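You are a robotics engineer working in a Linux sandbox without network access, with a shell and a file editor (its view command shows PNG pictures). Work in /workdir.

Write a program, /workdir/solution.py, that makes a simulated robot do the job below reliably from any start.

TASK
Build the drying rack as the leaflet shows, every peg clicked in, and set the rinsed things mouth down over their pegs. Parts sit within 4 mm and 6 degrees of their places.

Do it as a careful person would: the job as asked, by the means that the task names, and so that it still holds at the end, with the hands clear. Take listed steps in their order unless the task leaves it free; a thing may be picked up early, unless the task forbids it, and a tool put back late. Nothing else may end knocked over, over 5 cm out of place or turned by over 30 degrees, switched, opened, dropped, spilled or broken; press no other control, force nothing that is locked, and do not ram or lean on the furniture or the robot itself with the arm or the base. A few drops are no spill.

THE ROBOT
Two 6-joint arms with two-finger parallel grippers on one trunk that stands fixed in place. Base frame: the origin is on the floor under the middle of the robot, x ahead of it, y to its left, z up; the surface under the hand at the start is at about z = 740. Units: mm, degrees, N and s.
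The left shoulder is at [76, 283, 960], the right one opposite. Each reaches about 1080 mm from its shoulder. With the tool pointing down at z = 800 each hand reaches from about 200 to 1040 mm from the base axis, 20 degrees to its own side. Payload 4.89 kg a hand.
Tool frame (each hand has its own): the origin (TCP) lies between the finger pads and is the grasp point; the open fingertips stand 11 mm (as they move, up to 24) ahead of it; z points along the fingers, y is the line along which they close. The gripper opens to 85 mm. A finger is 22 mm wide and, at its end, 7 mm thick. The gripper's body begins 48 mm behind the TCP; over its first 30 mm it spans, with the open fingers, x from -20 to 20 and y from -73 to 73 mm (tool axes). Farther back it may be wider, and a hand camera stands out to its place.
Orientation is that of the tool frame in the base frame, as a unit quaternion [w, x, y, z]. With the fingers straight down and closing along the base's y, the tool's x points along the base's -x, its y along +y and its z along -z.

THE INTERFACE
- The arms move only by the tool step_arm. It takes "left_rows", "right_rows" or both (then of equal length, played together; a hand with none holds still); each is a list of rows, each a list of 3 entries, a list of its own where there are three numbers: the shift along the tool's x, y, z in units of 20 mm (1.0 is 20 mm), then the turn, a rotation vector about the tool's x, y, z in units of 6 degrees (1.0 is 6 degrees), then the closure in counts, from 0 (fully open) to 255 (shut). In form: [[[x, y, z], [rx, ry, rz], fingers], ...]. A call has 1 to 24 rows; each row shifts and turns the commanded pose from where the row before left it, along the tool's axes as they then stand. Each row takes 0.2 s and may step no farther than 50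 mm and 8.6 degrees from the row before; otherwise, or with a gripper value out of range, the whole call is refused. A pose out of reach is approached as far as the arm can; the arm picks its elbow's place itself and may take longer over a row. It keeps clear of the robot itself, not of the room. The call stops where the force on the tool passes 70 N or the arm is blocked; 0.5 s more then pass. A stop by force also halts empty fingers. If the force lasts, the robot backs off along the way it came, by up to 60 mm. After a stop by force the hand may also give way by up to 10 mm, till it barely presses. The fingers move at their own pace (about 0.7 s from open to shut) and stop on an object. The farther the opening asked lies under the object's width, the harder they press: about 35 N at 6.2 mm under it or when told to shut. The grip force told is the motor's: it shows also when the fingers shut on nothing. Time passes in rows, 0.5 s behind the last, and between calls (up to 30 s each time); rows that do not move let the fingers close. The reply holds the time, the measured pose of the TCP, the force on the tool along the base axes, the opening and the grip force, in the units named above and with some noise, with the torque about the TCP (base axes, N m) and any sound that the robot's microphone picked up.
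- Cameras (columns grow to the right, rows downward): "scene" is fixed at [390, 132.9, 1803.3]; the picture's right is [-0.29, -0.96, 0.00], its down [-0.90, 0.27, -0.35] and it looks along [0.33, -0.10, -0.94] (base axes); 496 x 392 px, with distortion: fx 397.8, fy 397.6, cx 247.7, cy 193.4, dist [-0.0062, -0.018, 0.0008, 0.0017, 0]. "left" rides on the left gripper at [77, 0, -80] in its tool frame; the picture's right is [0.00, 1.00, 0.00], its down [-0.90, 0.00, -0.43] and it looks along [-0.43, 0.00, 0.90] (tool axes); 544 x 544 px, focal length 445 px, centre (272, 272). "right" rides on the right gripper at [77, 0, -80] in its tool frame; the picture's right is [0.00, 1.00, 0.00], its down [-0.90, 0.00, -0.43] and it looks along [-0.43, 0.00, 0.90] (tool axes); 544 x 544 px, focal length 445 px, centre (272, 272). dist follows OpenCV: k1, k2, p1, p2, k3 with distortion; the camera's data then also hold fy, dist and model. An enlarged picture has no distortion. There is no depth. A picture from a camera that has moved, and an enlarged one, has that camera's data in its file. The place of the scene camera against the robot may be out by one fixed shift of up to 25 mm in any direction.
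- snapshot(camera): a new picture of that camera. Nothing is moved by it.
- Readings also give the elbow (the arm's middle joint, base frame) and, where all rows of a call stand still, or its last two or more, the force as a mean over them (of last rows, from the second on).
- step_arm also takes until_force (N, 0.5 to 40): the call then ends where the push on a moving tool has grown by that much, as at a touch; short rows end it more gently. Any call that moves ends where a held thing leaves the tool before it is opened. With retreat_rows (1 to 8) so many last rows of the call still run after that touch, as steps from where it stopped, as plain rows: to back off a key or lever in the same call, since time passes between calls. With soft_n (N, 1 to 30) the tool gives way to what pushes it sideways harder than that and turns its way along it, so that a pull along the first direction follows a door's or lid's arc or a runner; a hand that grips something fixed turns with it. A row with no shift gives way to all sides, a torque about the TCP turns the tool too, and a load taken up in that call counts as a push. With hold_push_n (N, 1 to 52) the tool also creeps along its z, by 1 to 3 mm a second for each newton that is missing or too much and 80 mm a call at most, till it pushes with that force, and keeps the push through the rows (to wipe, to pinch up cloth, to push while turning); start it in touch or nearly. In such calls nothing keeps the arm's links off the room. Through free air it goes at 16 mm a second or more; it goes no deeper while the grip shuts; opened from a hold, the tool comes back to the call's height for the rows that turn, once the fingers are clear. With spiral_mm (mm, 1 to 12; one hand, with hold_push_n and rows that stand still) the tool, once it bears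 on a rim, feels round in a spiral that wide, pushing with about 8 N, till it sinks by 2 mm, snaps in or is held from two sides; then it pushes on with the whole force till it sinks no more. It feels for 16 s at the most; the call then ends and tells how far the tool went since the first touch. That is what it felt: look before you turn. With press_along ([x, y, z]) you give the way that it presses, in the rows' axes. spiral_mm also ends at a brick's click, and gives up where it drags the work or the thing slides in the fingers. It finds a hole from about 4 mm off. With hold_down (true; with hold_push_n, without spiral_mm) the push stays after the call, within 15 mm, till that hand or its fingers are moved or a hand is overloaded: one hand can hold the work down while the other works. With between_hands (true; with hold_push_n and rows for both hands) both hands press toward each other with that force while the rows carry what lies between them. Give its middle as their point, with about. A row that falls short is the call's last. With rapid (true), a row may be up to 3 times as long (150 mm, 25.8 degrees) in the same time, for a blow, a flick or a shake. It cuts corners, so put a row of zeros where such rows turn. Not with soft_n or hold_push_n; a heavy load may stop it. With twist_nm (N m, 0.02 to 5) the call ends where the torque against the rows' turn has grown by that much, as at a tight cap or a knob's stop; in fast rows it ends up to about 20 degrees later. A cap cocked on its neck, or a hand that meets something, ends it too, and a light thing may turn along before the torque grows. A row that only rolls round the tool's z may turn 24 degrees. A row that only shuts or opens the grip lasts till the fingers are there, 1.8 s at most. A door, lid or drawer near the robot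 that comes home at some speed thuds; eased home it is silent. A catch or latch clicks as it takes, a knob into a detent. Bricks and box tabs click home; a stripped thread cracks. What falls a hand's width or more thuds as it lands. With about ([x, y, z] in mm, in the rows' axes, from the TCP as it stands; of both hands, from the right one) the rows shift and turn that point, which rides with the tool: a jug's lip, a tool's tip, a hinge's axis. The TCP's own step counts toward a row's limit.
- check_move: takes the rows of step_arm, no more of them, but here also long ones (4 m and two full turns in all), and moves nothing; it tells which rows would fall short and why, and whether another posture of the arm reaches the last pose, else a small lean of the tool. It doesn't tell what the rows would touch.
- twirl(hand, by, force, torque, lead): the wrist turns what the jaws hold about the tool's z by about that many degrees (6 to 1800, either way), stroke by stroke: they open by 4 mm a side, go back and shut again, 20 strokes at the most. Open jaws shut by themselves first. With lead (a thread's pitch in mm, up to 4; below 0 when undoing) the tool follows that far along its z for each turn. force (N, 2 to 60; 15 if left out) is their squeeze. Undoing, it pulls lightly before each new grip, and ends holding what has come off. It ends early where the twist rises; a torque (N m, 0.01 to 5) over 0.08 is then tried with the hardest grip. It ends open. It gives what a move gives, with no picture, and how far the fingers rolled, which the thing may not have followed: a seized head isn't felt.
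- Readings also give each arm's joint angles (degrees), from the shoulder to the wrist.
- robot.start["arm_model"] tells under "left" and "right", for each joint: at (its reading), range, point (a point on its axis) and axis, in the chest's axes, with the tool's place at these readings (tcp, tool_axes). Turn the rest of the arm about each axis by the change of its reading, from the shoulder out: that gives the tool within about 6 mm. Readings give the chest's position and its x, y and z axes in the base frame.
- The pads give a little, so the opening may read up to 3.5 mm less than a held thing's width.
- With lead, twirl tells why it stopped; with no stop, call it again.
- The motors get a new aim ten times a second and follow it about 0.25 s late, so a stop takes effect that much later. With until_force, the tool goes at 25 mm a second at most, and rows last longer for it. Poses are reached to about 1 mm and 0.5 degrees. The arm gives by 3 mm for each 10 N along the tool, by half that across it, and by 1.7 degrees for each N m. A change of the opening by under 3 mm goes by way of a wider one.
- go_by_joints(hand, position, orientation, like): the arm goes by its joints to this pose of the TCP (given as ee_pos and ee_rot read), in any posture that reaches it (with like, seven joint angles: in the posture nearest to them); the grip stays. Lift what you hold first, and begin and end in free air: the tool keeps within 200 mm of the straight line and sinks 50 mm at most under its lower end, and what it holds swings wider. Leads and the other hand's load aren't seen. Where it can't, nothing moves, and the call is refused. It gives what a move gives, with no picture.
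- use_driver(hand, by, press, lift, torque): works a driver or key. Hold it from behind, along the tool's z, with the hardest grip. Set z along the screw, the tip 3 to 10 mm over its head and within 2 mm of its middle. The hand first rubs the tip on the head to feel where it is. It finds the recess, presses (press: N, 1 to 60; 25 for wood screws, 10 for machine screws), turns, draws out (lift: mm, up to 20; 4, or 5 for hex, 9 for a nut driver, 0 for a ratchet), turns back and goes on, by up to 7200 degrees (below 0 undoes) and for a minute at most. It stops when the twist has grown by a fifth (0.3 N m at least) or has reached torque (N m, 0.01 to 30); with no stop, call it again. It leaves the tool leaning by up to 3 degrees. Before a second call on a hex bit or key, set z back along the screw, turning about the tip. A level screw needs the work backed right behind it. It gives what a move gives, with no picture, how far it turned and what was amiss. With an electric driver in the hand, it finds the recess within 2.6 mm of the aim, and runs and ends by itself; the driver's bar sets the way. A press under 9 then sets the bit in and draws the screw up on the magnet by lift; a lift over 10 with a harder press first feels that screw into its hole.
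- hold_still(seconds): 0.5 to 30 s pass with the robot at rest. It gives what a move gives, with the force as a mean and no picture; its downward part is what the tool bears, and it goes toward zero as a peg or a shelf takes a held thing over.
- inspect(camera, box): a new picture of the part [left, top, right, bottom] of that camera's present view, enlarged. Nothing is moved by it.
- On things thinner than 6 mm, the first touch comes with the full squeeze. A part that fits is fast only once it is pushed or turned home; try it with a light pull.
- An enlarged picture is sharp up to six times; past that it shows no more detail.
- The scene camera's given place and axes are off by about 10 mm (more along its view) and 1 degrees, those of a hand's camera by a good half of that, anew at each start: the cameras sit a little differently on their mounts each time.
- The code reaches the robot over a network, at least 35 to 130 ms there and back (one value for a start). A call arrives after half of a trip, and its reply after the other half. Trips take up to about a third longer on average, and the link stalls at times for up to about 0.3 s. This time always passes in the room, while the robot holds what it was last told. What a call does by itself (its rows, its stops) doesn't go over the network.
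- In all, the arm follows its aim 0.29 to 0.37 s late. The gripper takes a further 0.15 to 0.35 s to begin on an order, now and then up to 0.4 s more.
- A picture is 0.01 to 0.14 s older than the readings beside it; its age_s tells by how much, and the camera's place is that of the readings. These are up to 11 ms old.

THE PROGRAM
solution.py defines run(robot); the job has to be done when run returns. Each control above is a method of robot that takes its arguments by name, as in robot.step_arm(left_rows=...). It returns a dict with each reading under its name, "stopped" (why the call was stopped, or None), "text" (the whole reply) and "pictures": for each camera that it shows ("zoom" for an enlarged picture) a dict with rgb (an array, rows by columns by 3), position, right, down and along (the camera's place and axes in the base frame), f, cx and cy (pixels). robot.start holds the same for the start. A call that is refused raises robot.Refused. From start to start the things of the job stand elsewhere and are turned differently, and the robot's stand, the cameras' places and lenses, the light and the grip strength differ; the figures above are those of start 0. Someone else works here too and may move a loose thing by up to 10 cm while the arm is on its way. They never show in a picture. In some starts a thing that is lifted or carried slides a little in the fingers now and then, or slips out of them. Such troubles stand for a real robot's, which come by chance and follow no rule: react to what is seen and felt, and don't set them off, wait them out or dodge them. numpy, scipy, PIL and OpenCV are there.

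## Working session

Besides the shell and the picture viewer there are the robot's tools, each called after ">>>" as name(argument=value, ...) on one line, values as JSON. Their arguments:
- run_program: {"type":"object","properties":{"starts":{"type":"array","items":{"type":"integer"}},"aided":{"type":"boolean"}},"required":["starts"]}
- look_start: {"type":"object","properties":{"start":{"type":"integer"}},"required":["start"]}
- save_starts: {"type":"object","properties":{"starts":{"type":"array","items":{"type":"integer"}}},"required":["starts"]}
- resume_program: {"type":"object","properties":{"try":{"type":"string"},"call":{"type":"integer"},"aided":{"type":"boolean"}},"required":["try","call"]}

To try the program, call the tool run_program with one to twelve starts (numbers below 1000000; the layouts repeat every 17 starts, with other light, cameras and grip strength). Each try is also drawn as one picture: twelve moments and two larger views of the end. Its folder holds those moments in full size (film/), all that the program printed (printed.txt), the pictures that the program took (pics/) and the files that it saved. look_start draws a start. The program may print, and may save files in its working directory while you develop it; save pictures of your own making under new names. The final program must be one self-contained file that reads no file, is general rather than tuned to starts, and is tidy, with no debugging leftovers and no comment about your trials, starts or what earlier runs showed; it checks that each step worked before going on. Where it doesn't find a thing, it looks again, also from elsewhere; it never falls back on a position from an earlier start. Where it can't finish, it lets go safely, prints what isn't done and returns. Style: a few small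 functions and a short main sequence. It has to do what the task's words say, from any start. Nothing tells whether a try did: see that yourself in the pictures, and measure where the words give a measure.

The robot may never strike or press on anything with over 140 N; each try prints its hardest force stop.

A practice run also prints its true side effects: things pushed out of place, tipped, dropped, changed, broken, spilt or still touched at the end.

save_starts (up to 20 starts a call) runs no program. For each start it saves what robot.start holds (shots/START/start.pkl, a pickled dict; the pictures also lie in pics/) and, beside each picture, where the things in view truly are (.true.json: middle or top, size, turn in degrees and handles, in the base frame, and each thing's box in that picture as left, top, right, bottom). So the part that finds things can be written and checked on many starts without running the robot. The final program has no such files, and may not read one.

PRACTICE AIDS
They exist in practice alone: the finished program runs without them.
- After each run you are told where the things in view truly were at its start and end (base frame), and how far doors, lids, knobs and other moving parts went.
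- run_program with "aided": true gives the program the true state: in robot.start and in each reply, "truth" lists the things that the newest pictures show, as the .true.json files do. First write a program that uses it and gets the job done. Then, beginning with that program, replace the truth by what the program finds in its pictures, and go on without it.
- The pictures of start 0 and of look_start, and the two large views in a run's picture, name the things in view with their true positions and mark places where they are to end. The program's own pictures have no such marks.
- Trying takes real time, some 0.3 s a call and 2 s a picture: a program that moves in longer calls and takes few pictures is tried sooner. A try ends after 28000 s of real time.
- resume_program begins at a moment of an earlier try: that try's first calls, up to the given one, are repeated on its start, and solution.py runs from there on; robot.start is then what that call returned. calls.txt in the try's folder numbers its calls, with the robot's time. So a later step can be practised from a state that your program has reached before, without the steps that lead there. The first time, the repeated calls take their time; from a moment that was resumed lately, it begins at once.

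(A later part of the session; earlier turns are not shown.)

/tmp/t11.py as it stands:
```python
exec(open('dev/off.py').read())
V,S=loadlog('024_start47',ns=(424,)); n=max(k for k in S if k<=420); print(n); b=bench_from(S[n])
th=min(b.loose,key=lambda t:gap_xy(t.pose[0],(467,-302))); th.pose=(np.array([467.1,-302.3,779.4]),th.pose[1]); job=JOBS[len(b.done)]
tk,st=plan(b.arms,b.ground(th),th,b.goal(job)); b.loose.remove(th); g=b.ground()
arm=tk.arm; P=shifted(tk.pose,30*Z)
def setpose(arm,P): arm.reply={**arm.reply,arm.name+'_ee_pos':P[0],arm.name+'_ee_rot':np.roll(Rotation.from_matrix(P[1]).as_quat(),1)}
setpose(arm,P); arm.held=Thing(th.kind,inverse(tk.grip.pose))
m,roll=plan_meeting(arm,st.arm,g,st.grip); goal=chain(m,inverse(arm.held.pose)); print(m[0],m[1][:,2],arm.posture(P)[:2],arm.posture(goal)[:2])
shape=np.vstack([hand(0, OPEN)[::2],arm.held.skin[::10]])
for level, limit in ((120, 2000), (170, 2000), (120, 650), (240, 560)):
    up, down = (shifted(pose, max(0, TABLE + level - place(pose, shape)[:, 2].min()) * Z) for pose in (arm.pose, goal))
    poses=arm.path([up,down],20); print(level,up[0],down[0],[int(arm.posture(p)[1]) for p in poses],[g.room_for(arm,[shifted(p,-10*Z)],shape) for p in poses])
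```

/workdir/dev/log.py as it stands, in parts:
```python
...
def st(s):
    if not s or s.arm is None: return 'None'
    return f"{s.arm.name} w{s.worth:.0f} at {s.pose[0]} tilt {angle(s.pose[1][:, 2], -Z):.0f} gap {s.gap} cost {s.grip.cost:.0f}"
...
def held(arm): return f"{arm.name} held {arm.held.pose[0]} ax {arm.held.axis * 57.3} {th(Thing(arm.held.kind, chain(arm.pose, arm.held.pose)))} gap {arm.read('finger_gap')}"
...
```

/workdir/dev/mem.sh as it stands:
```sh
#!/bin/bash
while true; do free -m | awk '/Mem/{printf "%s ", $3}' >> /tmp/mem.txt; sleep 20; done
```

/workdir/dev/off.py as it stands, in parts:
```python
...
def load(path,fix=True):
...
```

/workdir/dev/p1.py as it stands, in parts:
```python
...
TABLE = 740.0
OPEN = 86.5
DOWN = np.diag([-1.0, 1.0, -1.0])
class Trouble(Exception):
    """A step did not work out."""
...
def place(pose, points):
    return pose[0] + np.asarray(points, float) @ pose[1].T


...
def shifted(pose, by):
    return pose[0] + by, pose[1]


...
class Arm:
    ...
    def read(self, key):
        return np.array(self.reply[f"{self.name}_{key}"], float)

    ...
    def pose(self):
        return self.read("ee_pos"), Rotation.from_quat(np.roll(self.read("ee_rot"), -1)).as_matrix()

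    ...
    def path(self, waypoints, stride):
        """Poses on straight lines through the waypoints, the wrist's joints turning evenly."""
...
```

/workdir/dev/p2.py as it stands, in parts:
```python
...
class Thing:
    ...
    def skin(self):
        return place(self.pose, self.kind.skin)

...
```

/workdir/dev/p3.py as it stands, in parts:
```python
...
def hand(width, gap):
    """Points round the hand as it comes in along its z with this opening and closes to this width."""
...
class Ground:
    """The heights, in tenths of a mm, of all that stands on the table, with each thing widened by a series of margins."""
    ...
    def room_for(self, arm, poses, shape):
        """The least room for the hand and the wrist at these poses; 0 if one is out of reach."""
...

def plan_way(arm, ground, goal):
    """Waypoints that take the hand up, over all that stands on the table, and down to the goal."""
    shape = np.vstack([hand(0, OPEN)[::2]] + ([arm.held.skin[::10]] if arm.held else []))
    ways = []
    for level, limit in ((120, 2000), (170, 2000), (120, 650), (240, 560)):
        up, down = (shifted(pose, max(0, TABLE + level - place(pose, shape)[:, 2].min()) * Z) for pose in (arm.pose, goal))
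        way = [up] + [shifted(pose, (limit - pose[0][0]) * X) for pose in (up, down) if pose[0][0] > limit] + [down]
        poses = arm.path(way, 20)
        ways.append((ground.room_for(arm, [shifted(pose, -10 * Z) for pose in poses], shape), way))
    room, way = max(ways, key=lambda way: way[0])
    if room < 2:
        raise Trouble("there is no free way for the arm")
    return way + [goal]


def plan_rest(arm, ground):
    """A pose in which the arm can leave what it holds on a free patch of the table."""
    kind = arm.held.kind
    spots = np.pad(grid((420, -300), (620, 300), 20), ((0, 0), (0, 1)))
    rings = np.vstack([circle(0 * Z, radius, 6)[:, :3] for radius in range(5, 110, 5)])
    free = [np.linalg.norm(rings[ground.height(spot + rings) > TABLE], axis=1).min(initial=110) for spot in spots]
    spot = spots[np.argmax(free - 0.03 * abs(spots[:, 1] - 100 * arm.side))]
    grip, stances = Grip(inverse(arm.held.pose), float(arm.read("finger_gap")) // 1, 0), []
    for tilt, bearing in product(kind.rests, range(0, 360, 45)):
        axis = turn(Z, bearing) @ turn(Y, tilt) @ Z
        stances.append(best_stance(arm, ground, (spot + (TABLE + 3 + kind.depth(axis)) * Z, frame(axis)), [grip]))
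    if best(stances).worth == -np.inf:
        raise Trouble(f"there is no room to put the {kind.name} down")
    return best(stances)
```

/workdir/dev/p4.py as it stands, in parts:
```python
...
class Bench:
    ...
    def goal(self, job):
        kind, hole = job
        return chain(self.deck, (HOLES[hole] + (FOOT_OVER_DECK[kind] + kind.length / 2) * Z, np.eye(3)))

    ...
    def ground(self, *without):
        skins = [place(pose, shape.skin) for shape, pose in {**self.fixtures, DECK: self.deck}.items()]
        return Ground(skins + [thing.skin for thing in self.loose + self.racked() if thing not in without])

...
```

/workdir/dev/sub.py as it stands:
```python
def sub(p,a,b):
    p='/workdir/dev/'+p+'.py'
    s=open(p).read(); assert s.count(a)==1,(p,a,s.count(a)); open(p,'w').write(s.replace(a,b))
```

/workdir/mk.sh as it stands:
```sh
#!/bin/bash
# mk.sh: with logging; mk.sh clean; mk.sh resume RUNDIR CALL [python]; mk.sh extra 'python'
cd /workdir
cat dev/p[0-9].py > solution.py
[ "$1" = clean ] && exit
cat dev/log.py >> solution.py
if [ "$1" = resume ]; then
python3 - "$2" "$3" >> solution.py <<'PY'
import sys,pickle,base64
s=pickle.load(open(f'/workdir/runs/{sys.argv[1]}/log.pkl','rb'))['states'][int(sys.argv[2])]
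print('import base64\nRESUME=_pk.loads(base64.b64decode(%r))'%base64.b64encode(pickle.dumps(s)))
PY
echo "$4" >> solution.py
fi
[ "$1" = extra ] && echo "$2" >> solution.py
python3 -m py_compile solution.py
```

```bash
cd /workdir; cat > /tmp/ed9.py <<'E'
exec(open('dev/sub.py').read())
s=open('dev/p3.py').read()
a=s.index('def plan_way('); b=s.index('def plan_rest(')
open('dev/p3.py','w').write(s[:a]+'''def possible_ways(arm, shape, goal):
    """Ways up, across and down to above the goal: straight, drawn in toward the robot, or by way of the arm's own side."""
    for level, limit in ((120, 650), (170, 650), (240, 560)):
        up, down = (shifted(pose, max(0, TABLE + level - place(pose, shape)[:, 2].min()) * Z) for pose in (arm.pose, goal))
        yield [up, down]
        yield [up, *(shifted(pose, (limit - pose[0][0]) * X) for pose in (up, down) if pose[0][0] > limit), down]
        yield [up, (np.array([450, 300 * arm.side, max(up[0][2], down[0][2])]), DOWN), down]


def plan_way(arm, ground, goal):
    """Waypoints that take the hand over all that stands on the table to the goal."""
    shape = np.vstack([hand(0, OPEN)[::2]] + ([arm.held.skin[::10]] if arm.held else []))
    most, chosen = 1, None
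    for way in possible_ways(arm, shape, goal):
        if most < Ground.CLEAR and (room := ground.room_for(arm, [shifted(pose, -10 * Z) for pose in arm.path(way, 20)], shape)) > most:
            most, chosen = room, way
    if not chosen:
        raise Trouble("there is no free way for the arm")
    return chosen + [goal]


'''+s[b:])
E
python3 /tmp/ed9.py; sed -i '/^for level, limit/,$d' /tmp/t11.py; echo 'print([p[0] for p in plan_way(arm,g,goal)])' >> /tmp/t11.py; python3 /tmp/t11.py; grep -n '^ *30[0-3] ' runs/024_start43/calls.txt | cut -c1-200;  grep -n '^ *28[3-6] ' runs/024_start49/calls.txt | cut -c1-200; head -3 runs/024_start49/calls.txt | cut -c1-200
```

```text
415
[ 560.  120. 1000.] [-0.58 -0.69  0.42] (array([-51.28,  -0.  ,   0.  ,   1.28]), np.float64(40.34762870005061)) (array([  1.53, 125.12, -42.72,  64.49]), np.float64(29.27562299417737))
[array([ 467.1 , -302.3 ,  921.64]), array([ 450.  ,  300.  , 1004.93]), array([ 572.75,  135.2 , 1004.93]), array([572.75, 135.2 , 990.75])]
300:300 533.6 s step_arm
301:301 535.1 s step_arm
302:302 536.7 s step_arm
303:303 542.5 s step_arm
283:283 515.4 s step_arm
284:284 517.2 s step_arm
285:285 518.8 s step_arm
286:286 523.5 s step_arm
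1 2.8 s step_arm
2 4.3 s step_arm
3 4.4 s snapshot
```

```bash
cd /workdir; ./mk.sh resume 024_start43 289 '
def run(robot):
    b = Bench(Spy(robot)); arm = b.arms[0]; arm.gap = 21
    def peek(tag):
        v = arm.look(place(arm.pose, 20 * Z), 30)
        c = [t for t in LOG["truth"] if t["name"] == "short peg"]
        t = min(c, key=lambda t: np.linalg.norm(t["centre"] - arm.pose[0])) if c else None
        print(tag, round(LOG["t"]), arm.read("finger_gap"), arm.read("finger_force"), t and (place(inverse(arm.pose), t["centre"]), t["tilt"], t["yaw"]))
    for i in range(6):
        peek("still"); arm.stay(10)
    p = arm.pose
    for d in ((0, 0, 40), (-40, 0, 40), (-80, -30, 40), (-150, -100, 40), (-250, -200, 40)):
        print(arm.move(shifted(p, np.array(d)))); peek("moved")
'
```

```text
(no output)
```

>>> resume_program(try="024_start43", call=302, aided=true)

```text
start 43: the program ran to its end; ended at 565 s after 23 calls; force stops 0; side effects: none; picture: runs/025_start43/film.png
truly, at the start (base frame, mm): drip tray middle [665.0, -38.0, 748.0], turned -90.0 degrees; peg deck middle [569.0, 295.0, 765.0], turned -27.0 degrees; rinsed bottle middle [446.0, -299.0, 780.0], turned 168.0 degrees; rinsed bottle middle [722.0, -269.0, 784.0], turned 5.0 degrees; rinsed bottle middle [645.0, -345.0, 784.0], turned -172.0 degrees; rinsed bottle middle [892.0, -351.0, 780.0], turned 174.0 degrees; measuring cup middle [677.0, -497.0, 761.0], turned -56.0 degrees; yellow funnel middle [491.0, -218.0, 768.0], turned 168.0 degrees; lens pot middle [451.0, -35.0, 758.0], turned -42.0 degrees; tall peg middle [789.0, 231.0, 764.0], turned -103.0 degrees; tall peg middle [874.0, 343.0, 771.0], turned 129.0 degrees; tall peg middle [497.0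, 36.0, 771.0], turned 63.0 degrees; tall peg middle [556.0, 26.0, 771.0], turned 122.0 degrees; short peg middle [783.0, 370.0, 751.0], turned 175.0 degrees; short peg middle [771.0, 465.0, 756.0], turned 54.0 degrees; short peg middle [769.0, -85.0, 756.0], turned 37.0 degrees
truly, at the end (base frame, mm): drip tray middle [666.0, -38.0, 748.0], turned -90.0 degrees; peg deck middle [666.0, -37.0, 763.0], turned -90.0 degrees; rinsed bottle middle [446.0, -299.0, 780.0], turned 168.0 degrees; rinsed bottle middle [722.0, -269.0, 784.0], turned 5.0 degrees; rinsed bottle middle [645.0, -345.0, 784.0], turned -172.0 degrees; rinsed bottle middle [892.0, -351.0, 780.0], turned 174.0 degrees; measuring cup middle [677.0, -497.0, 761.0], turned -56.0 degrees; yellow funnel middle [491.0, -218.0, 768.0], turned 168.0 degrees; lens pot middle [451.0, -35.0, 758.0], turned -42.0 degrees; tall peg middle [711.0, -128.0, 783.0], turned -46.0 degrees; tall peg middle [710.0, -67.0, 783.0], turned 98.0 degrees; tall peg middle [709.0, 53.0, 783.0], turned 74.0 degrees; tall peg middle [710.0, -7.0, 783.0], turned 131.0 degrees; short peg middle [573.0, 208.0, 751.0], turned -19.0 degrees; short peg middle [626.0, -38.0, 768.0], turned 14.0 degrees; short peg middle [626.0, 42.0, 768.0], turned 57.0 degrees
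still 0 31.9 28.6 (array([ 7.1, -0.5, 19.9]), 93, 171.0)
still 540 31.9 28.5 (array([ 7.1, -0.6, 20. ]), 93, 171.0)
still 542 31.9 28.7 (array([ 7.1, -0.6, 20. ]), 93, 171.0)
still 545 31.9 28.9 (array([ 7.1, -0.6, 20. ]), 93, 171.0)
still 548 31.9 28.8 (array([ 7.1, -0.6, 20. ]), 93, 171.0)
still 551 31.9 28.7 (array([ 7.1, -0.6, 20. ]), 93, 171.0)
None
moved 555 31.9 28.9 (array([ 7.3, -0.4, 19.7]), 93, 171.0)
None
moved 556 31.9 28.8 (array([ 6.4, -0.5, 19.5]), 93, 171.0)
None
moved 557 31.9 28.6 (array([ 7.3, -0. , 19.3]), 93, 171.0)
None
moved 558 31.9 28.3 (array([ 6.3,  0.5, 19.9]), 92, 170.0)
stopped in row 2 (left hand): the held thing left the tool; the commanded pose is now the measured one
moved 565 21.5 0.1 (array([ -3.6, -13.2,  89.4]), 95, -19.0)
```

```bash
cd /workdir
./mk.sh; pgrep -f mem.sh >/dev/null || (setsid nohup dev/mem.sh >/dev/null 2>&1 &); : > /tmp/mem.txt; wc -l solution.py
```

```text
1456 solution.py
```

>>> run_program(starts=[51,37,38,39,40,42,45,50], aided=true)

```text
start 51: the program ran to its end; ended at 1472 s after 770 calls; force stops 0; side effects: none; picture: runs/026_start51/film.png
truly, at the start (base frame, mm): drip tray middle [665.0, -38.0, 748.0], turned -90.0 degrees; peg deck middle [615.0, 349.0, 765.0], turned -58.0 degrees; rinsed bottle middle [445.0, -407.0, 780.0], turned -134.0 degrees; rinsed bottle middle [878.0, -382.0, 780.0], turned -49.0 degrees; rinsed bottle middle [483.0, -270.0, 780.0], turned 140.0 degrees; rinsed bottle middle [798.0, -321.0, 784.0], turned 43.0 degrees; measuring cup middle [495.0, 12.0, 761.0], turned -170.0 degrees; yellow funnel middle [696.0, -399.0, 772.0], turned 33.0 degrees; lens pot middle [694.0, -283.0, 762.0], turned -43.0 degrees; tall peg middle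 [841.0, 439.0, 771.0], turned 168.0 degrees; tall peg middle [684.0, 143.0, 775.0], turned -65.0 degrees; tall peg middle [646.0, 116.0, 771.0], turned -172.0 degrees; tall peg middle [773.0, -146.0, 771.0], turned 44.0 degrees; short peg middle [850.0, 300.0, 756.0], turned -59.0 degrees; short peg middle [890.0, 357.0, 756.0], turned 41.0 degrees; short peg middle [817.0, 381.0, 768.0], turned 80.0 degrees
truly, at the end (base frame, mm): drip tray middle [665.0, -38.0, 748.0], turned -90.0 degrees; peg deck middle [665.0, -38.0, 763.0], turned -91.0 degrees; rinsed bottle middle [709.0, 51.0, 804.0], turned 4.0 degrees; rinsed bottle middle [706.0, -126.0, 804.0], turned -107.0 degrees; rinsed bottle middle [709.0, -9.0, 804.0], turned 80.0 degrees; rinsed bottle middle [710.0, -69.0, 804.0], turned 177.0 degrees; measuring cup middle [625.0, 42.0, 781.0], turned 90.0 degrees; yellow funnel middle [625.0, -38.0, 788.0], turned 66.0 degrees; lens pot middle [624.0, -118.0, 778.0], turned -77.0 degrees; tall peg middle [707.0, -127.0, 783.0], turned 135.0 degrees; tall peg middle [709.0, -8.0, 783.0], turned -76.0 degrees; tall peg middle [710.0, 52.0, 783.0], turned 168.0 degrees; tall peg middle [708.0, -69.0, 783.0], turned 54.0 degrees; short peg middle [624.0, -117.0, 768.0], turned 10.0 degrees; short peg middle [626.0, 42.0, 768.0], turned 57.0 degrees; face cloth middle [608.0, -808.0, 759.0], its own corners [[654.0, -909.0, 743.0], [661.0, -772.0, 746.0], [571.0, -680.0, 743.0], [531.0, -860.0, 744.0]], 32% lying open
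Trouble: stopped in row 12 (left hand): the held thing left the tool; the commanded pose is now the measured one.
Trouble: stopped in row 10 (right hand): the held thing left the tool; the commanded pose is now the measured one.

start 37: the program ran to its end; ended at 1354 s after 766 calls; force stops 0; side effects: none; picture: runs/026_start37/film.png
truly, at the start (base frame, mm): drip tray middle [615.0, -88.0, 748.0], turned -90.0 degrees; peg deck middle [581.0, 288.0, 765.0], turned 88.0 degrees; rinsed bottle middle [488.0, -215.0, 780.0], turned -21.0 degrees; rinsed bottle middle [861.0, -392.0, 780.0], turned 74.0 degrees; rinsed bottle middle [737.0, -530.0, 780.0], turned -27.0 degrees; rinsed bottle middle [354.0, -288.0, 780.0], turned -116.0 degrees; measuring cup middle [650.0, -273.0, 765.0], turned -14.0 degrees; yellow funnel middle [427.0, -325.0, 768.0], turned 153.0 degrees; lens pot middle [647.0, -525.0, 758.0], turned -157.0 degrees; tall peg middle [553.0, 93.0, 783.0], turned -8.0 degrees; tall peg middle [836.0, 224.0, 771.0], turned 85.0 degrees; tall peg middle [767.0, 401.0, 771.0], turned 179.0 degrees; tall peg middle [516.0, 133.0, 775.0], turned 36.0 degrees; short peg middle [739.0, 158.0, 762.0], turned 31.0 degrees; short peg middle [771.0, 326.0, 760.0], turned -40.0 degrees; short peg middle [728.0, 229.0, 774.0], turned 37.0 degrees
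truly, at the end (base frame, mm): drip tray middle [615.0, -89.0, 748.0], turned -90.0 degrees; peg deck middle [614.0, -90.0, 763.0], turned -90.0 degrees; rinsed bottle middle [657.0, -60.0, 804.0], turned -108.0 degrees; rinsed bottle middle [658.0, -180.0, 804.0], turned 165.0 degrees; rinsed bottle middle [657.0, -120.0, 804.0], turned -133.0 degrees; rinsed bottle middle [658.0, 0.0, 804.0], turned 167.0 degrees; measuring cup middle [575.0, -10.0, 781.0], turned 103.0 degrees; yellow funnel middle [575.0, -89.0, 788.0], turned 171.0 degrees; lens pot middle [572.0, -171.0, 778.0], turned 179.0 degrees; tall peg middle [658.0, -60.0, 783.0], turned -17.0 degrees; tall peg middle [658.0, -180.0, 783.0], turned 45.0 degrees; tall peg middle [658.0, -120.0, 783.0], turned 139.0 degrees; tall peg middle [659.0, 0.0, 783.0], turned 37.0 degrees; short peg middle [574.0, -10.0, 768.0], turned -68.0 degrees; job tray middle [635.0, -363.0, 746.0], turned -78.0 degrees; face cloth middle [558.0, -858.0, 759.0], its own corners [[604.0, -959.0, 743.0], [611.0, -822.0, 746.0], [521.0, -730.0, 743.0], [481.0, -910.0, 744.0]], 32% lying open
Trouble: the pot does not go over its peg.

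start 38: the program ran to its end; ended at 1330 s after 712 calls; force stops 0; side effects: none; picture: runs/026_start38/film.png
truly, at the start (base frame, mm): drip tray middle [477.0, -132.0, 748.0], turned -2.0 degrees; peg deck middle [562.0, 240.0, 765.0], turned 159.0 degrees; rinsed bottle middle [683.0, -341.0, 784.0], turned 52.0 degrees; rinsed bottle middle [740.0, -322.0, 784.0], turned -5.0 degrees; rinsed bottle middle [688.0, -493.0, 784.0], turned 1.0 degrees; rinsed bottle middle [665.0, -422.0, 784.0], turned 92.0 degrees; measuring cup middle [481.0, -290.0, 761.0], turned -74.0 degrees; yellow funnel middle [961.0, -438.0, 768.0], turned 55.0 degrees; lens pot middle [602.0, -425.0, 762.0], turned -98.0 degrees; tall peg middle [842.0, 330.0, 771.0], turned 23.0 degrees; tall peg middle [596.0, 103.0, 775.0], turned -159.0 degrees; tall peg middle [829.0, 117.0, 771.0], turned -44.0 degrees; tall peg middle [534.0, 83.0, 775.0], turned 129.0 degrees; short peg middle [893.0, 224.0, 756.0], turned -58.0 degrees; short peg middle [710.0, 350.0, 756.0], turned -43.0 degrees; short peg middle [714.0, -114.0, 756.0], turned -150.0 degrees
truly, at the end (base frame, mm): drip tray middle [478.0, -132.0, 748.0], turned -2.0 degrees; peg deck middle [477.0, -133.0, 763.0], turned -2.0 degrees; rinsed bottle middle [447.0, -87.0, 804.0], turned 171.0 degrees; rinsed bottle middle [569.0, -91.0, 804.0], turned -114.0 degrees; rinsed bottle middle [507.0, -89.0, 804.0], turned -142.0 degrees; rinsed bottle middle [388.0, -85.0, 804.0], turned 87.0 degrees; measuring cup middle [390.0, -164.0, 781.0], turned -75.0 degrees; yellow funnel middle [475.0, -173.0, 788.0], turned -146.0 degrees; lens pot middle [556.0, -175.0, 778.0], turned -52.0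 degrees; tall peg middle [568.0, -91.0, 783.0], turned -7.0 degrees; tall peg middle [448.0, -88.0, 783.0], turned -179.0 degrees; tall peg middle [508.0, -90.0, 783.0], turned -12.0 degrees; tall peg middle [388.0, -86.0, 783.0], turned 109.0 degrees; short peg middle [555.0, -175.0, 768.0], turned -84.0 degrees; short peg middle [396.0, -171.0, 768.0], turned -103.0 degrees; job tray middle [685.0, -413.0, 746.0], turned -78.0 degrees
Trouble: stopped in row 14 (left hand): the held thing left the tool; the commanded pose is now the measured one.

start 39: the program ran to its end; ended at 1324 s after 731 calls; force stops 0; side effects: none; picture: runs/026_start39/film.png
truly, at the start (base frame, mm): drip tray middle [615.0, 12.0, 748.0], turned -90.0 degrees; peg deck middle [570.0, 446.0, 765.0], turned 108.0 degrees; rinsed bottle middle [645.0, -248.0, 784.0], turned 75.0 degrees; rinsed bottle middle [803.0, -300.0, 780.0], turned 119.0 degrees; rinsed bottle middle [526.0, -449.0, 780.0], turned -18.0 degrees; rinsed bottle middle [717.0, -381.0, 780.0], turned -65.0 degrees; measuring cup middle [398.0, -291.0, 761.0], turned -4.0 degrees; yellow funnel middle [429.0, -3.0, 768.0], turned -97.0 degrees; lens pot middle [448.0, -231.0, 758.0], turned 83.0 degrees; tall peg middle [758.0, 477.0, 771.0], turned -38.0 degrees; tall peg middle [721.0, 115.0, 771.0], turned -140.0 degrees; tall peg middle [812.0, 262.0, 771.0], turned -7.0 degrees; tall peg middle [474.0, 83.0, 771.0], turned -71.0 degrees; short peg middle [609.0, 247.0, 760.0], turned 57.0 degrees; short peg middle [592.0, 176.0, 747.0], turned 157.0 degrees; short peg middle [565.0, 247.0, 760.0], turned -105.0 degrees
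truly, at the end (base frame, mm): drip tray middle [616.0, 12.0, 748.0], turned -90.0 degrees; peg deck middle [617.0, 11.0, 763.0], turned -90.0 degrees; rinsed bottle middle [662.0, 41.0, 804.0], turned 142.0 degrees; rinsed bottle middle [661.0, -79.0, 804.0], turned 120.0 degrees; rinsed bottle middle [660.0, 101.0, 804.0], turned -119.0 degrees; rinsed bottle middle [660.0, -19.0, 804.0], turned -83.0 degrees; measuring cup middle [574.0, 93.0, 781.0], turned 147.0 degrees; yellow funnel middle [576.0, 11.0, 788.0], turned -97.0 degrees; lens pot middle [576.0, -70.0, 778.0], turned -23.0 degrees; tall peg middle [661.0, -19.0, 783.0], turned -88.0 degrees; tall peg middle [661.0, 41.0, 783.0], turned -151.0 degrees; tall peg middle [661.0, -78.0, 783.0], turned -27.0 degrees; tall peg middle [661.0, 102.0, 783.0], turned -71.0 degrees; short peg middle [577.0, 11.0, 768.0], turned 27.0 degrees; short peg middle [577.0, -69.0, 768.0], turned 120.0 degrees; short peg middle [577.0, 91.0, 768.0], turned -125.0 degrees
Trouble: stopped in row 24 (left hand): the held thing left the tool; the commanded pose is now the measured one.

start 40: the program ran to its end; ended at 1158 s after 647 calls; force stops 0; side effects: none; picture: runs/026_start40/film.png
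truly, at the start (base frame, mm): drip tray middle [615.0, -38.0, 748.0], turned -90.0 degrees; peg deck middle [586.0, 321.0, 764.0], turned -76.0 degrees; rinsed bottle middle [560.0, -409.0, 784.0], turned 172.0 degrees; rinsed bottle middle [817.0, -387.0, 780.0], turned -42.0 degrees; rinsed bottle middle [539.0, -289.0, 784.0], turned -134.0 degrees; rinsed bottle middle [739.0, -303.0, 784.0], turned -148.0 degrees; measuring cup middle [631.0, -305.0, 765.0], turned 117.0 degrees; yellow funnel middle [464.0, -393.0, 768.0], turned 65.0 degrees; lens pot middle [411.0, -277.0, 758.0], turned -55.0 degrees; tall peg middle [797.0, 224.0, 771.0], turned -160.0 degrees; tall peg middle [531.0, 179.0, 753.0], turned 64.0 degrees; tall peg middle [789.0, 428.0, 771.0], turned -26.0 degrees; tall peg middle [837.0, 276.0, 771.0], turned 112.0 degrees; short peg middle [786.0, 388.0, 756.0], turned 65.0 degrees; short peg middle [781.0, 311.0, 756.0], turned -65.0 degrees; short peg middle [461.0, 67.0, 756.0], turned 62.0 degrees
truly, at the end (base frame, mm): drip tray middle [615.0, -38.0, 748.0], turned -90.0 degrees; peg deck middle [616.0, -39.0, 763.0], turned -90.0 degrees; rinsed bottle middle [661.0, -9.0, 804.0], turned 37.0 degrees; rinsed bottle middle [660.0, -128.0, 804.0], turned -108.0 degrees; rinsed bottle middle [659.0, 51.0, 804.0], turned 23.0 degrees; rinsed bottle middle [659.0, -69.0, 804.0], turned 7.0 degrees; measuring cup middle [576.0, 42.0, 781.0], turned 133.0 degrees; yellow funnel middle [575.0, -38.0, 788.0], turned 105.0 degrees; lens pot middle [576.0, -119.0, 778.0], turned 115.0 degrees; tall peg middle [660.0, -9.0, 783.0], turned 169.0 degrees; tall peg middle [660.0, -129.0, 783.0], turned -137.0 degrees; tall peg middle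 [660.0, 51.0, 783.0], turned -56.0 degrees; tall peg middle [660.0, -69.0, 783.0], turned 82.0 degrees; short peg middle [576.0, -119.0, 768.0], turned 15.0 degrees; short peg middle [576.0, -39.0, 768.0], turned -95.0 degrees; short peg middle [576.0, 41.0, 768.0], turned 72.0 degrees

start 42: the program ran to its end; ended at 1201 s after 662 calls; force stops 0; side effects: none; picture: runs/026_start42/film.png
truly, at the start (base frame, mm): drip tray middle [615.0, -88.0, 748.0], turned -90.0 degrees; peg deck middle [619.0, 349.0, 765.0], turned 86.0 degrees; rinsed bottle middle [416.0, -217.0, 780.0], turned -44.0 degrees; rinsed bottle middle [803.0, -397.0, 780.0], turned -125.0 degrees; rinsed bottle middle [564.0, -389.0, 784.0], turned 67.0 degrees; rinsed bottle middle [604.0, -287.0, 784.0], turned -136.0 degrees; measuring cup middle [482.0, -92.0, 761.0], turned -163.0 degrees; yellow funnel middle [489.0, -481.0, 772.0], turned -159.0 degrees; lens pot middle [661.0, -360.0, 762.0], turned 99.0 degrees; tall peg middle [833.0, 275.0, 749.0], turned 48.0 degrees; tall peg middle [788.0, 398.0, 771.0], turned 9.0 degrees; tall peg middle [827.0, 364.0, 771.0], turned -81.0 degrees; tall peg middle [824.0, 244.0, 771.0], turned 94.0 degrees; short peg middle [841.0, 326.0, 756.0], turned 63.0 degrees; short peg middle [722.0, 44.0, 756.0], turned -101.0 degrees; short peg middle [807.0, 156.0, 756.0], turned 28.0 degrees
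truly, at the end (base frame, mm): drip tray middle [615.0, -88.0, 748.0], turned -90.0 degrees; peg deck middle [613.0, -88.0, 763.0], turned -90.0 degrees; rinsed bottle middle [656.0, -177.0, 804.0], turned -25.0 degrees; rinsed bottle middle [657.0, -58.0, 804.0], turned 143.0 degrees; rinsed bottle middle [656.0, -117.0, 804.0], turned -5.0 degrees; measuring cup middle [574.0, -8.0, 781.0], turned -116.0 degrees; yellow funnel middle [573.0, -87.0, 788.0], turned -108.0 degrees; lens pot middle [573.0, -168.0, 778.0], turned -49.0 degrees; tall peg middle [657.0, -178.0, 783.0], turned -2.0 degrees; tall peg middle [657.0, -118.0, 783.0], turned -121.0 degrees; tall peg middle [657.0, -58.0, 783.0], turned 64.0 degrees; short peg middle [574.0, -168.0, 768.0], turned 22.0 degrees; short peg middle [573.0, -8.0, 768.0], turned -61.0 degrees; job tray middle [569.0, -379.0, 746.0], turned -80.0 degrees

start 45: the program ran to its end; ended at 1597 s after 869 calls; force stops 0; side effects: none; picture: runs/026_start45/film.png
truly, at the start (base frame, mm): drip tray middle [715.0, -38.0, 748.0], turned -90.0 degrees; peg deck middle [674.0, 322.0, 767.0], turned 93.0 degrees; rinsed bottle middle [590.0, -106.0, 780.0], turned -19.0 degrees; rinsed bottle middle [971.0, -351.0, 780.0], turned -131.0 degrees; rinsed bottle middle [787.0, -519.0, 780.0], turned -23.0 degrees; rinsed bottle middle [496.0, -453.0, 780.0], turned 133.0 degrees; measuring cup middle [561.0, -264.0, 761.0], turned 15.0 degrees; yellow funnel middle [582.0, 2.0, 768.0], turned -147.0 degrees; lens pot middle [846.0, -331.0, 762.0], turned -59.0 degrees; tall peg middle [946.0, 216.0, 771.0], turned -60.0 degrees; tall peg middle [837.0, 447.0, 749.0], turned 174.0 degrees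; tall peg middle [914.0, 274.0, 749.0], turned 73.0 degrees; tall peg middle [828.0, -120.0, 771.0], turned 125.0 degrees; short peg middle [947.0, 313.0, 756.0], turned 1.0 degrees; short peg middle [891.0, 213.0, 756.0], turned -162.0 degrees; short peg middle [910.0, 400.0, 756.0], turned -154.0 degrees
truly, at the end (base frame, mm): drip tray middle [715.0, -38.0, 748.0], turned -90.0 degrees; peg deck middle [716.0, -39.0, 763.0], turned -90.0 degrees; rinsed bottle middle [758.0, -8.0, 804.0], turned -102.0 degrees; rinsed bottle middle [760.0, -129.0, 804.0], turned 161.0 degrees; rinsed bottle middle [760.0, -70.0, 804.0], turned -127.0 degrees; rinsed bottle middle [758.0, 50.0, 804.0], turned 97.0 degrees; measuring cup middle [674.0, 40.0, 781.0], turned -125.0 degrees; yellow funnel middle [675.0, -38.0, 788.0], turned -155.0 degrees; lens pot middle [675.0, -119.0, 778.0], turned -62.0 degrees; tall peg middle [759.0, -9.0, 783.0], turned -9.0 degrees; tall peg middle [759.0, -69.0, 783.0], turned -148.0 degrees; tall peg middle [760.0, -129.0, 783.0], turned -69.0 degrees; tall peg middle [759.0, 51.0, 783.0], turned 136.0 degrees; short peg middle [676.0, -119.0, 768.0], turned 117.0 degrees; short peg middle [675.0, 41.0, 768.0], turned -171.0 degrees
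Trouble: stopped in row 7 (left hand): the held thing left the tool; the commanded pose is now the measured one.
Trouble: stopped in row 15 (left hand): the held thing left the tool; the commanded pose is now the measured one.
Trouble: the fingers did not close on the thing.

start 50: the program ran to its end; ended at 1194 s after 665 calls; force stops 0; side effects: none; picture: runs/026_start50/film.png
truly, at the start (base frame, mm): drip tray middle [615.0, -88.0, 748.0], turned -90.0 degrees; peg deck middle [602.0, 291.0, 765.0], turned 59.0 degrees; rinsed bottle middle [522.0, -553.0, 780.0], turned -109.0 degrees; rinsed bottle middle [816.0, -372.0, 780.0], turned -74.0 degrees; rinsed bottle middle [427.0, -284.0, 780.0], turned 161.0 degrees; measuring cup middle [452.0, -47.0, 761.0], turned -135.0 degrees; yellow funnel middle [629.0, -431.0, 772.0], turned 104.0 degrees; lens pot middle [461.0, -154.0, 758.0], turned 79.0 degrees; tall peg middle [746.0, 389.0, 771.0], turned -81.0 degrees; tall peg middle [792.0, 211.0, 771.0], turned -52.0 degrees; tall peg middle [454.0, 46.0, 771.0], turned -167.0 degrees; tall peg middle [721.0, 6.0, 771.0], turned 24.0 degrees; short peg middle [738.0, 124.0, 760.0], turned -6.0 degrees; short peg middle [524.0, 137.0, 760.0], turned 148.0 degrees; short peg middle [832.0, 270.0, 747.0], turned -90.0 degrees; job tray middle [636.0, 217.0, 749.0], turned -102.0 degrees
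truly, at the end (base frame, mm): drip tray middle [615.0, -90.0, 748.0], turned -90.0 degrees; peg deck middle [614.0, -91.0, 763.0], turned -90.0 degrees; rinsed bottle middle [657.0, -62.0, 804.0], turned -62.0 degrees; rinsed bottle middle [657.0, -181.0, 804.0], turned -46.0 degrees; rinsed bottle middle [657.0, -120.0, 804.0], turned -104.0 degrees; rinsed bottle middle [655.0, -2.0, 804.0], turned -102.0 degrees; measuring cup middle [574.0, -10.0, 781.0], turned -135.0 degrees; yellow funnel middle [575.0, -92.0, 788.0], turned 135.0 degrees; lens pot middle [571.0, -172.0, 778.0], turned -21.0 degrees; tall peg middle [658.0, -121.0, 783.0], turned -121.0 degrees; tall peg middle [658.0, -181.0, 783.0], turned -81.0 degrees; tall peg middle [657.0, -2.0, 783.0], turned -158.0 degrees; tall peg middle [658.0, -62.0, 783.0], turned 25.0 degrees; short peg middle [574.0, -91.0, 768.0], turned -19.0 degrees; short peg middle [574.0, -11.0, 768.0], turned 139.0 degrees; short peg middle [574.0, -171.0, 768.0], turned 111.0 degrees
```

```bash
cd /workdir
cat > dev/score.py <<'E'
"true offsets of the racked things, from the last truth of each in a logged, aided run"
import sys,glob,pickle,numpy as np
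H={'tall peg':[(-90,44),(-30,44),(30,44),(90,44)],'rinsed bottle':[(-90,44),(-30,44),(30,44),(90,44)],'short peg':[(-80,-40),(0,-40),(80,-40)],'measuring cup':[(-80,-40)],'yellow funnel':[(0,-40)],'lens pot':[(80,-40)]}
ZZ={'tall peg':783,'rinsed bottle':804,'short peg':768,'measuring cup':781,'yellow funnel':788,'lens pot':778}
for d in sorted(glob.glob(f'/workdir/runs/{sys.argv[1]}*')):
    L=pickle.load(open(d+'/log.pkl','rb')); st=L['states'][max(L['states'])]
    if st['deck'] is None: print(d,'no deck'); continue
    yaw=np.degrees(np.arctan2(st['deck'][1][1,0],st['deck'][1][0,0])); res={}; deck=None
    for v in L['views']:
        deck=next((t for t in v['truth'] if t['name']=='peg deck'),deck)
        if deck is None: continue
        a=np.radians(yaw); R=np.array([[np.cos(a),-np.sin(a)],[np.sin(a),np.cos(a)]])
        for t in v['truth']:
            for i,h in enumerate(H.get(t['name'],[])):
                off=np.linalg.norm(np.array(t['centre'][:2])-deck['centre'][:2]-R@h)
                if off<20 and t['centre'][2]<ZZ[t['name']]+30: res[t['name'],i]=(off,t['centre'][2]-ZZ[t['name']],min(t['tilt'],180-t['tilt']))
    print(d.split('/')[-1],len(res),' '.join(f"{k[0].split()[-1][:1].upper() if 'peg' not in k[0] else k[0][0]}{o:.1f}"+(f"z{z:.0f}" if abs(z)>.5 else '')+(f"/{t:.0f}°" if t>2 else '') for k,(o,z,t) in sorted(res.items(),key=lambda kv:(list(H).index(kv[0][0]),kv[0][1]))))
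E
python3 dev/score.py 024; python3 dev/score.py 026; for d in runs/026_*; do echo "$d snaps $(grep -c 'snap' $d/log.txt)"; grep -h '!!' $d/log.txt | sed 's/the commanded pose is now the measured one//' | cut -c1-160; done; tr ' ' '\n' < /tmp/mem.txt | sort -n | tail -1
```

```text
024_start36 14 t0.8 t0.9 t1.5 t0.2 B0.2 B0.1 B1.1 B0.9 s0.9 s0.1 s0.9 C0.8 F1.0 P1.1
024_start43 14 t0.6 t0.7 t0.7 t0.4 B1.0 B0.5 B0.8 B0.4 s0.5 s0.4 s0.4 C0.8 F0.4 P0.8
024_start44 14 t0.8 t1.0 t1.1 t1.2 B1.3 B0.1 B0.1 B0.2 s0.9 s0.1 s0.2 C1.5 F2.2 P1.6
024_start46 14 t0.2 t0.1 t0.1 t0.2 B1.2 B0.9 B0.1 B1.2 s0.9 s0.1 s0.2 C0.2 F1.0 P0.9
024_start47 14 t0.9 t0.8 t0.8 t0.9 B0.4 B2.0 B1.1 B1.9 s0.7 s0.2 s0.4 C1.1 F0.8 P0.7
024_start48 14 t0.6 t0.7 t0.9 t1.0 B1.5 B0.7 B2.2 B1.2 s0.3 s0.8 s0.6 C0.8 F1.4 P1.2
024_start49 14 t1.3z1/3° t0.1 t1.0 t0.9 B2.1/3° B1.5 B1.4 B1.4 s1.0 s0.0 s0.9 C0.1 F0.0 P1.0
026_start37 14 t0.7 t0.2 t0.2 t0.4 B0.4 B1.1 B0.9 B0.4 s0.3 s0.1 s1.1z1/7° C0.7 F1.3 P2.1
026_start38 14 t0.5 t0.3 t0.3 t0.6 B1.5 B1.7 B1.5 B1.0 s0.3 s0.1 s0.9 C8.9 F0.9 P0.3
026_start39 14 t0.9 t0.3 t0.3 t0.9 B0.6 B1.2 B1.2 B0.5 s0.5 s0.2 s0.5 C3.4 F1.0 P1.6
026_start40 14 t0.0 t0.0 t0.0 t0.0 B1.0 B1.0 B1.0 B1.0 s0.0 s0.0 s0.0 C1.0 F1.4 P0.0
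026_start42 14 t0.1 t0.1 t0.1 t0.1 B0.1 B0.1 B1.4 B1.4 s0.1 s0.0 s1.1 C0.9 F1.0 P0.1
026_start45 14 t0.8 t0.9 t1.1 t0.3 B2.1 B2.1 B1.1 B0.3 s0.8 s0.1 s0.2 C2.0 F1.5 P1.2
026_start50 14 t1.4 t1.0 t0.1 t0.1 B3.1 B1.4 B1.4 B1.1 s0.1/4° s0.0 s0.1 C1.0 F1.4 P3.2
026_start51 14 t0.5 t0.5 t0.9 t1.8/3° B1.1 B0.6 B1.4 B3.2/3° s0.4 s0.4 s0.6/3° C0.9 F0.4 P0.5
runs/026_start37 snaps 7
 664  1173s    !! lower_onto_peg the pot does not go over its peg
 664  1173s   !! set_on_rack the pot does not go over its peg
runs/026_start38 snaps 7
 297   540s   !! set_on_rack stopped in row 14 (left hand): the held thing left the tool; 
runs/026_start39 snaps 7
 540   978s   !! hand_over stopped in row 24 (left hand): the held thing left the tool; 
 543   982s    !! let_go out of reach
 598  1078s    !! examine the cup is not where it was seen
 603  1089s    !! examine the cup is not where it was seen
runs/026_start40 snaps 7
runs/026_start42 snaps 7
runs/026_start45 snaps 7
  32    55s    !! carry_deck stopped in row 7 (left hand): the held thing left the tool; 
  32    55s   !! seat_deck stopped in row 7 (left hand): the held thing left the tool; 
 373   671s   !! set_on_rack stopped in row 15 (left hand): the held thing left the tool; 
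 691  1281s    !! take the fingers did not close on the thing
 691  1281s   !! pick the fingers did not close on the thing
runs/026_start50 snaps 7
runs/026_start51 snaps 7
 235   450s   !! set_on_rack stopped in row 12 (left hand): the held thing left the tool; 
 638  1231s   !! set_on_rack stopped in row 10 (right hand): the held thing left the tool; 
```

```bash
cd /workdir; ls; wc -l dev/p*.py solution.py; cat mk.sh; ls runs | tail -30
```

```text
__pycache__
dev
mk.sh
pics
runs
shots
solution.py
start0
v
   346 dev/p1.py
   316 dev/p2.py
   250 dev/p3.py
   421 dev/p4.py
  1456 solution.py
  2789 total
#!/bin/bash
# mk.sh: with logging; mk.sh clean; mk.sh resume RUNDIR CALL [python]; mk.sh extra 'python'
cd /workdir
cat dev/p[0-9].py > solution.py
[ "$1" = clean ] && exit
cat dev/log.py >> solution.py
if [ "$1" = resume ]; then
python3 - "$2" "$3" >> solution.py <<'PY'
import sys,pickle,base64
s=pickle.load(open(f'/workdir/runs/{sys.argv[1]}/log.pkl','rb'))['states'][int(sys.argv[2])]
print('import base64\nRESUME=_pk.loads(base64.b64decode(%r))'%base64.b64encode(pickle.dumps(s)))
PY
echo "$4" >> solution.py
fi
[ "$1" = extra ] && echo "$2" >> solution.py
python3 -m py_compile solution.py
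020_start15
020_start2
020_start4
020_start7
020_start9
021_start1
021_start10
021_start13
021_start14
021_start15
021_start2
021_start4
021_start9
023_start35
024_start36
024_start43
024_start44
024_start46
024_start47
024_start48
024_start49
025_start43
026_start37
026_start38
026_start39
026_start40
026_start42
026_start45
026_start50
026_start51
```

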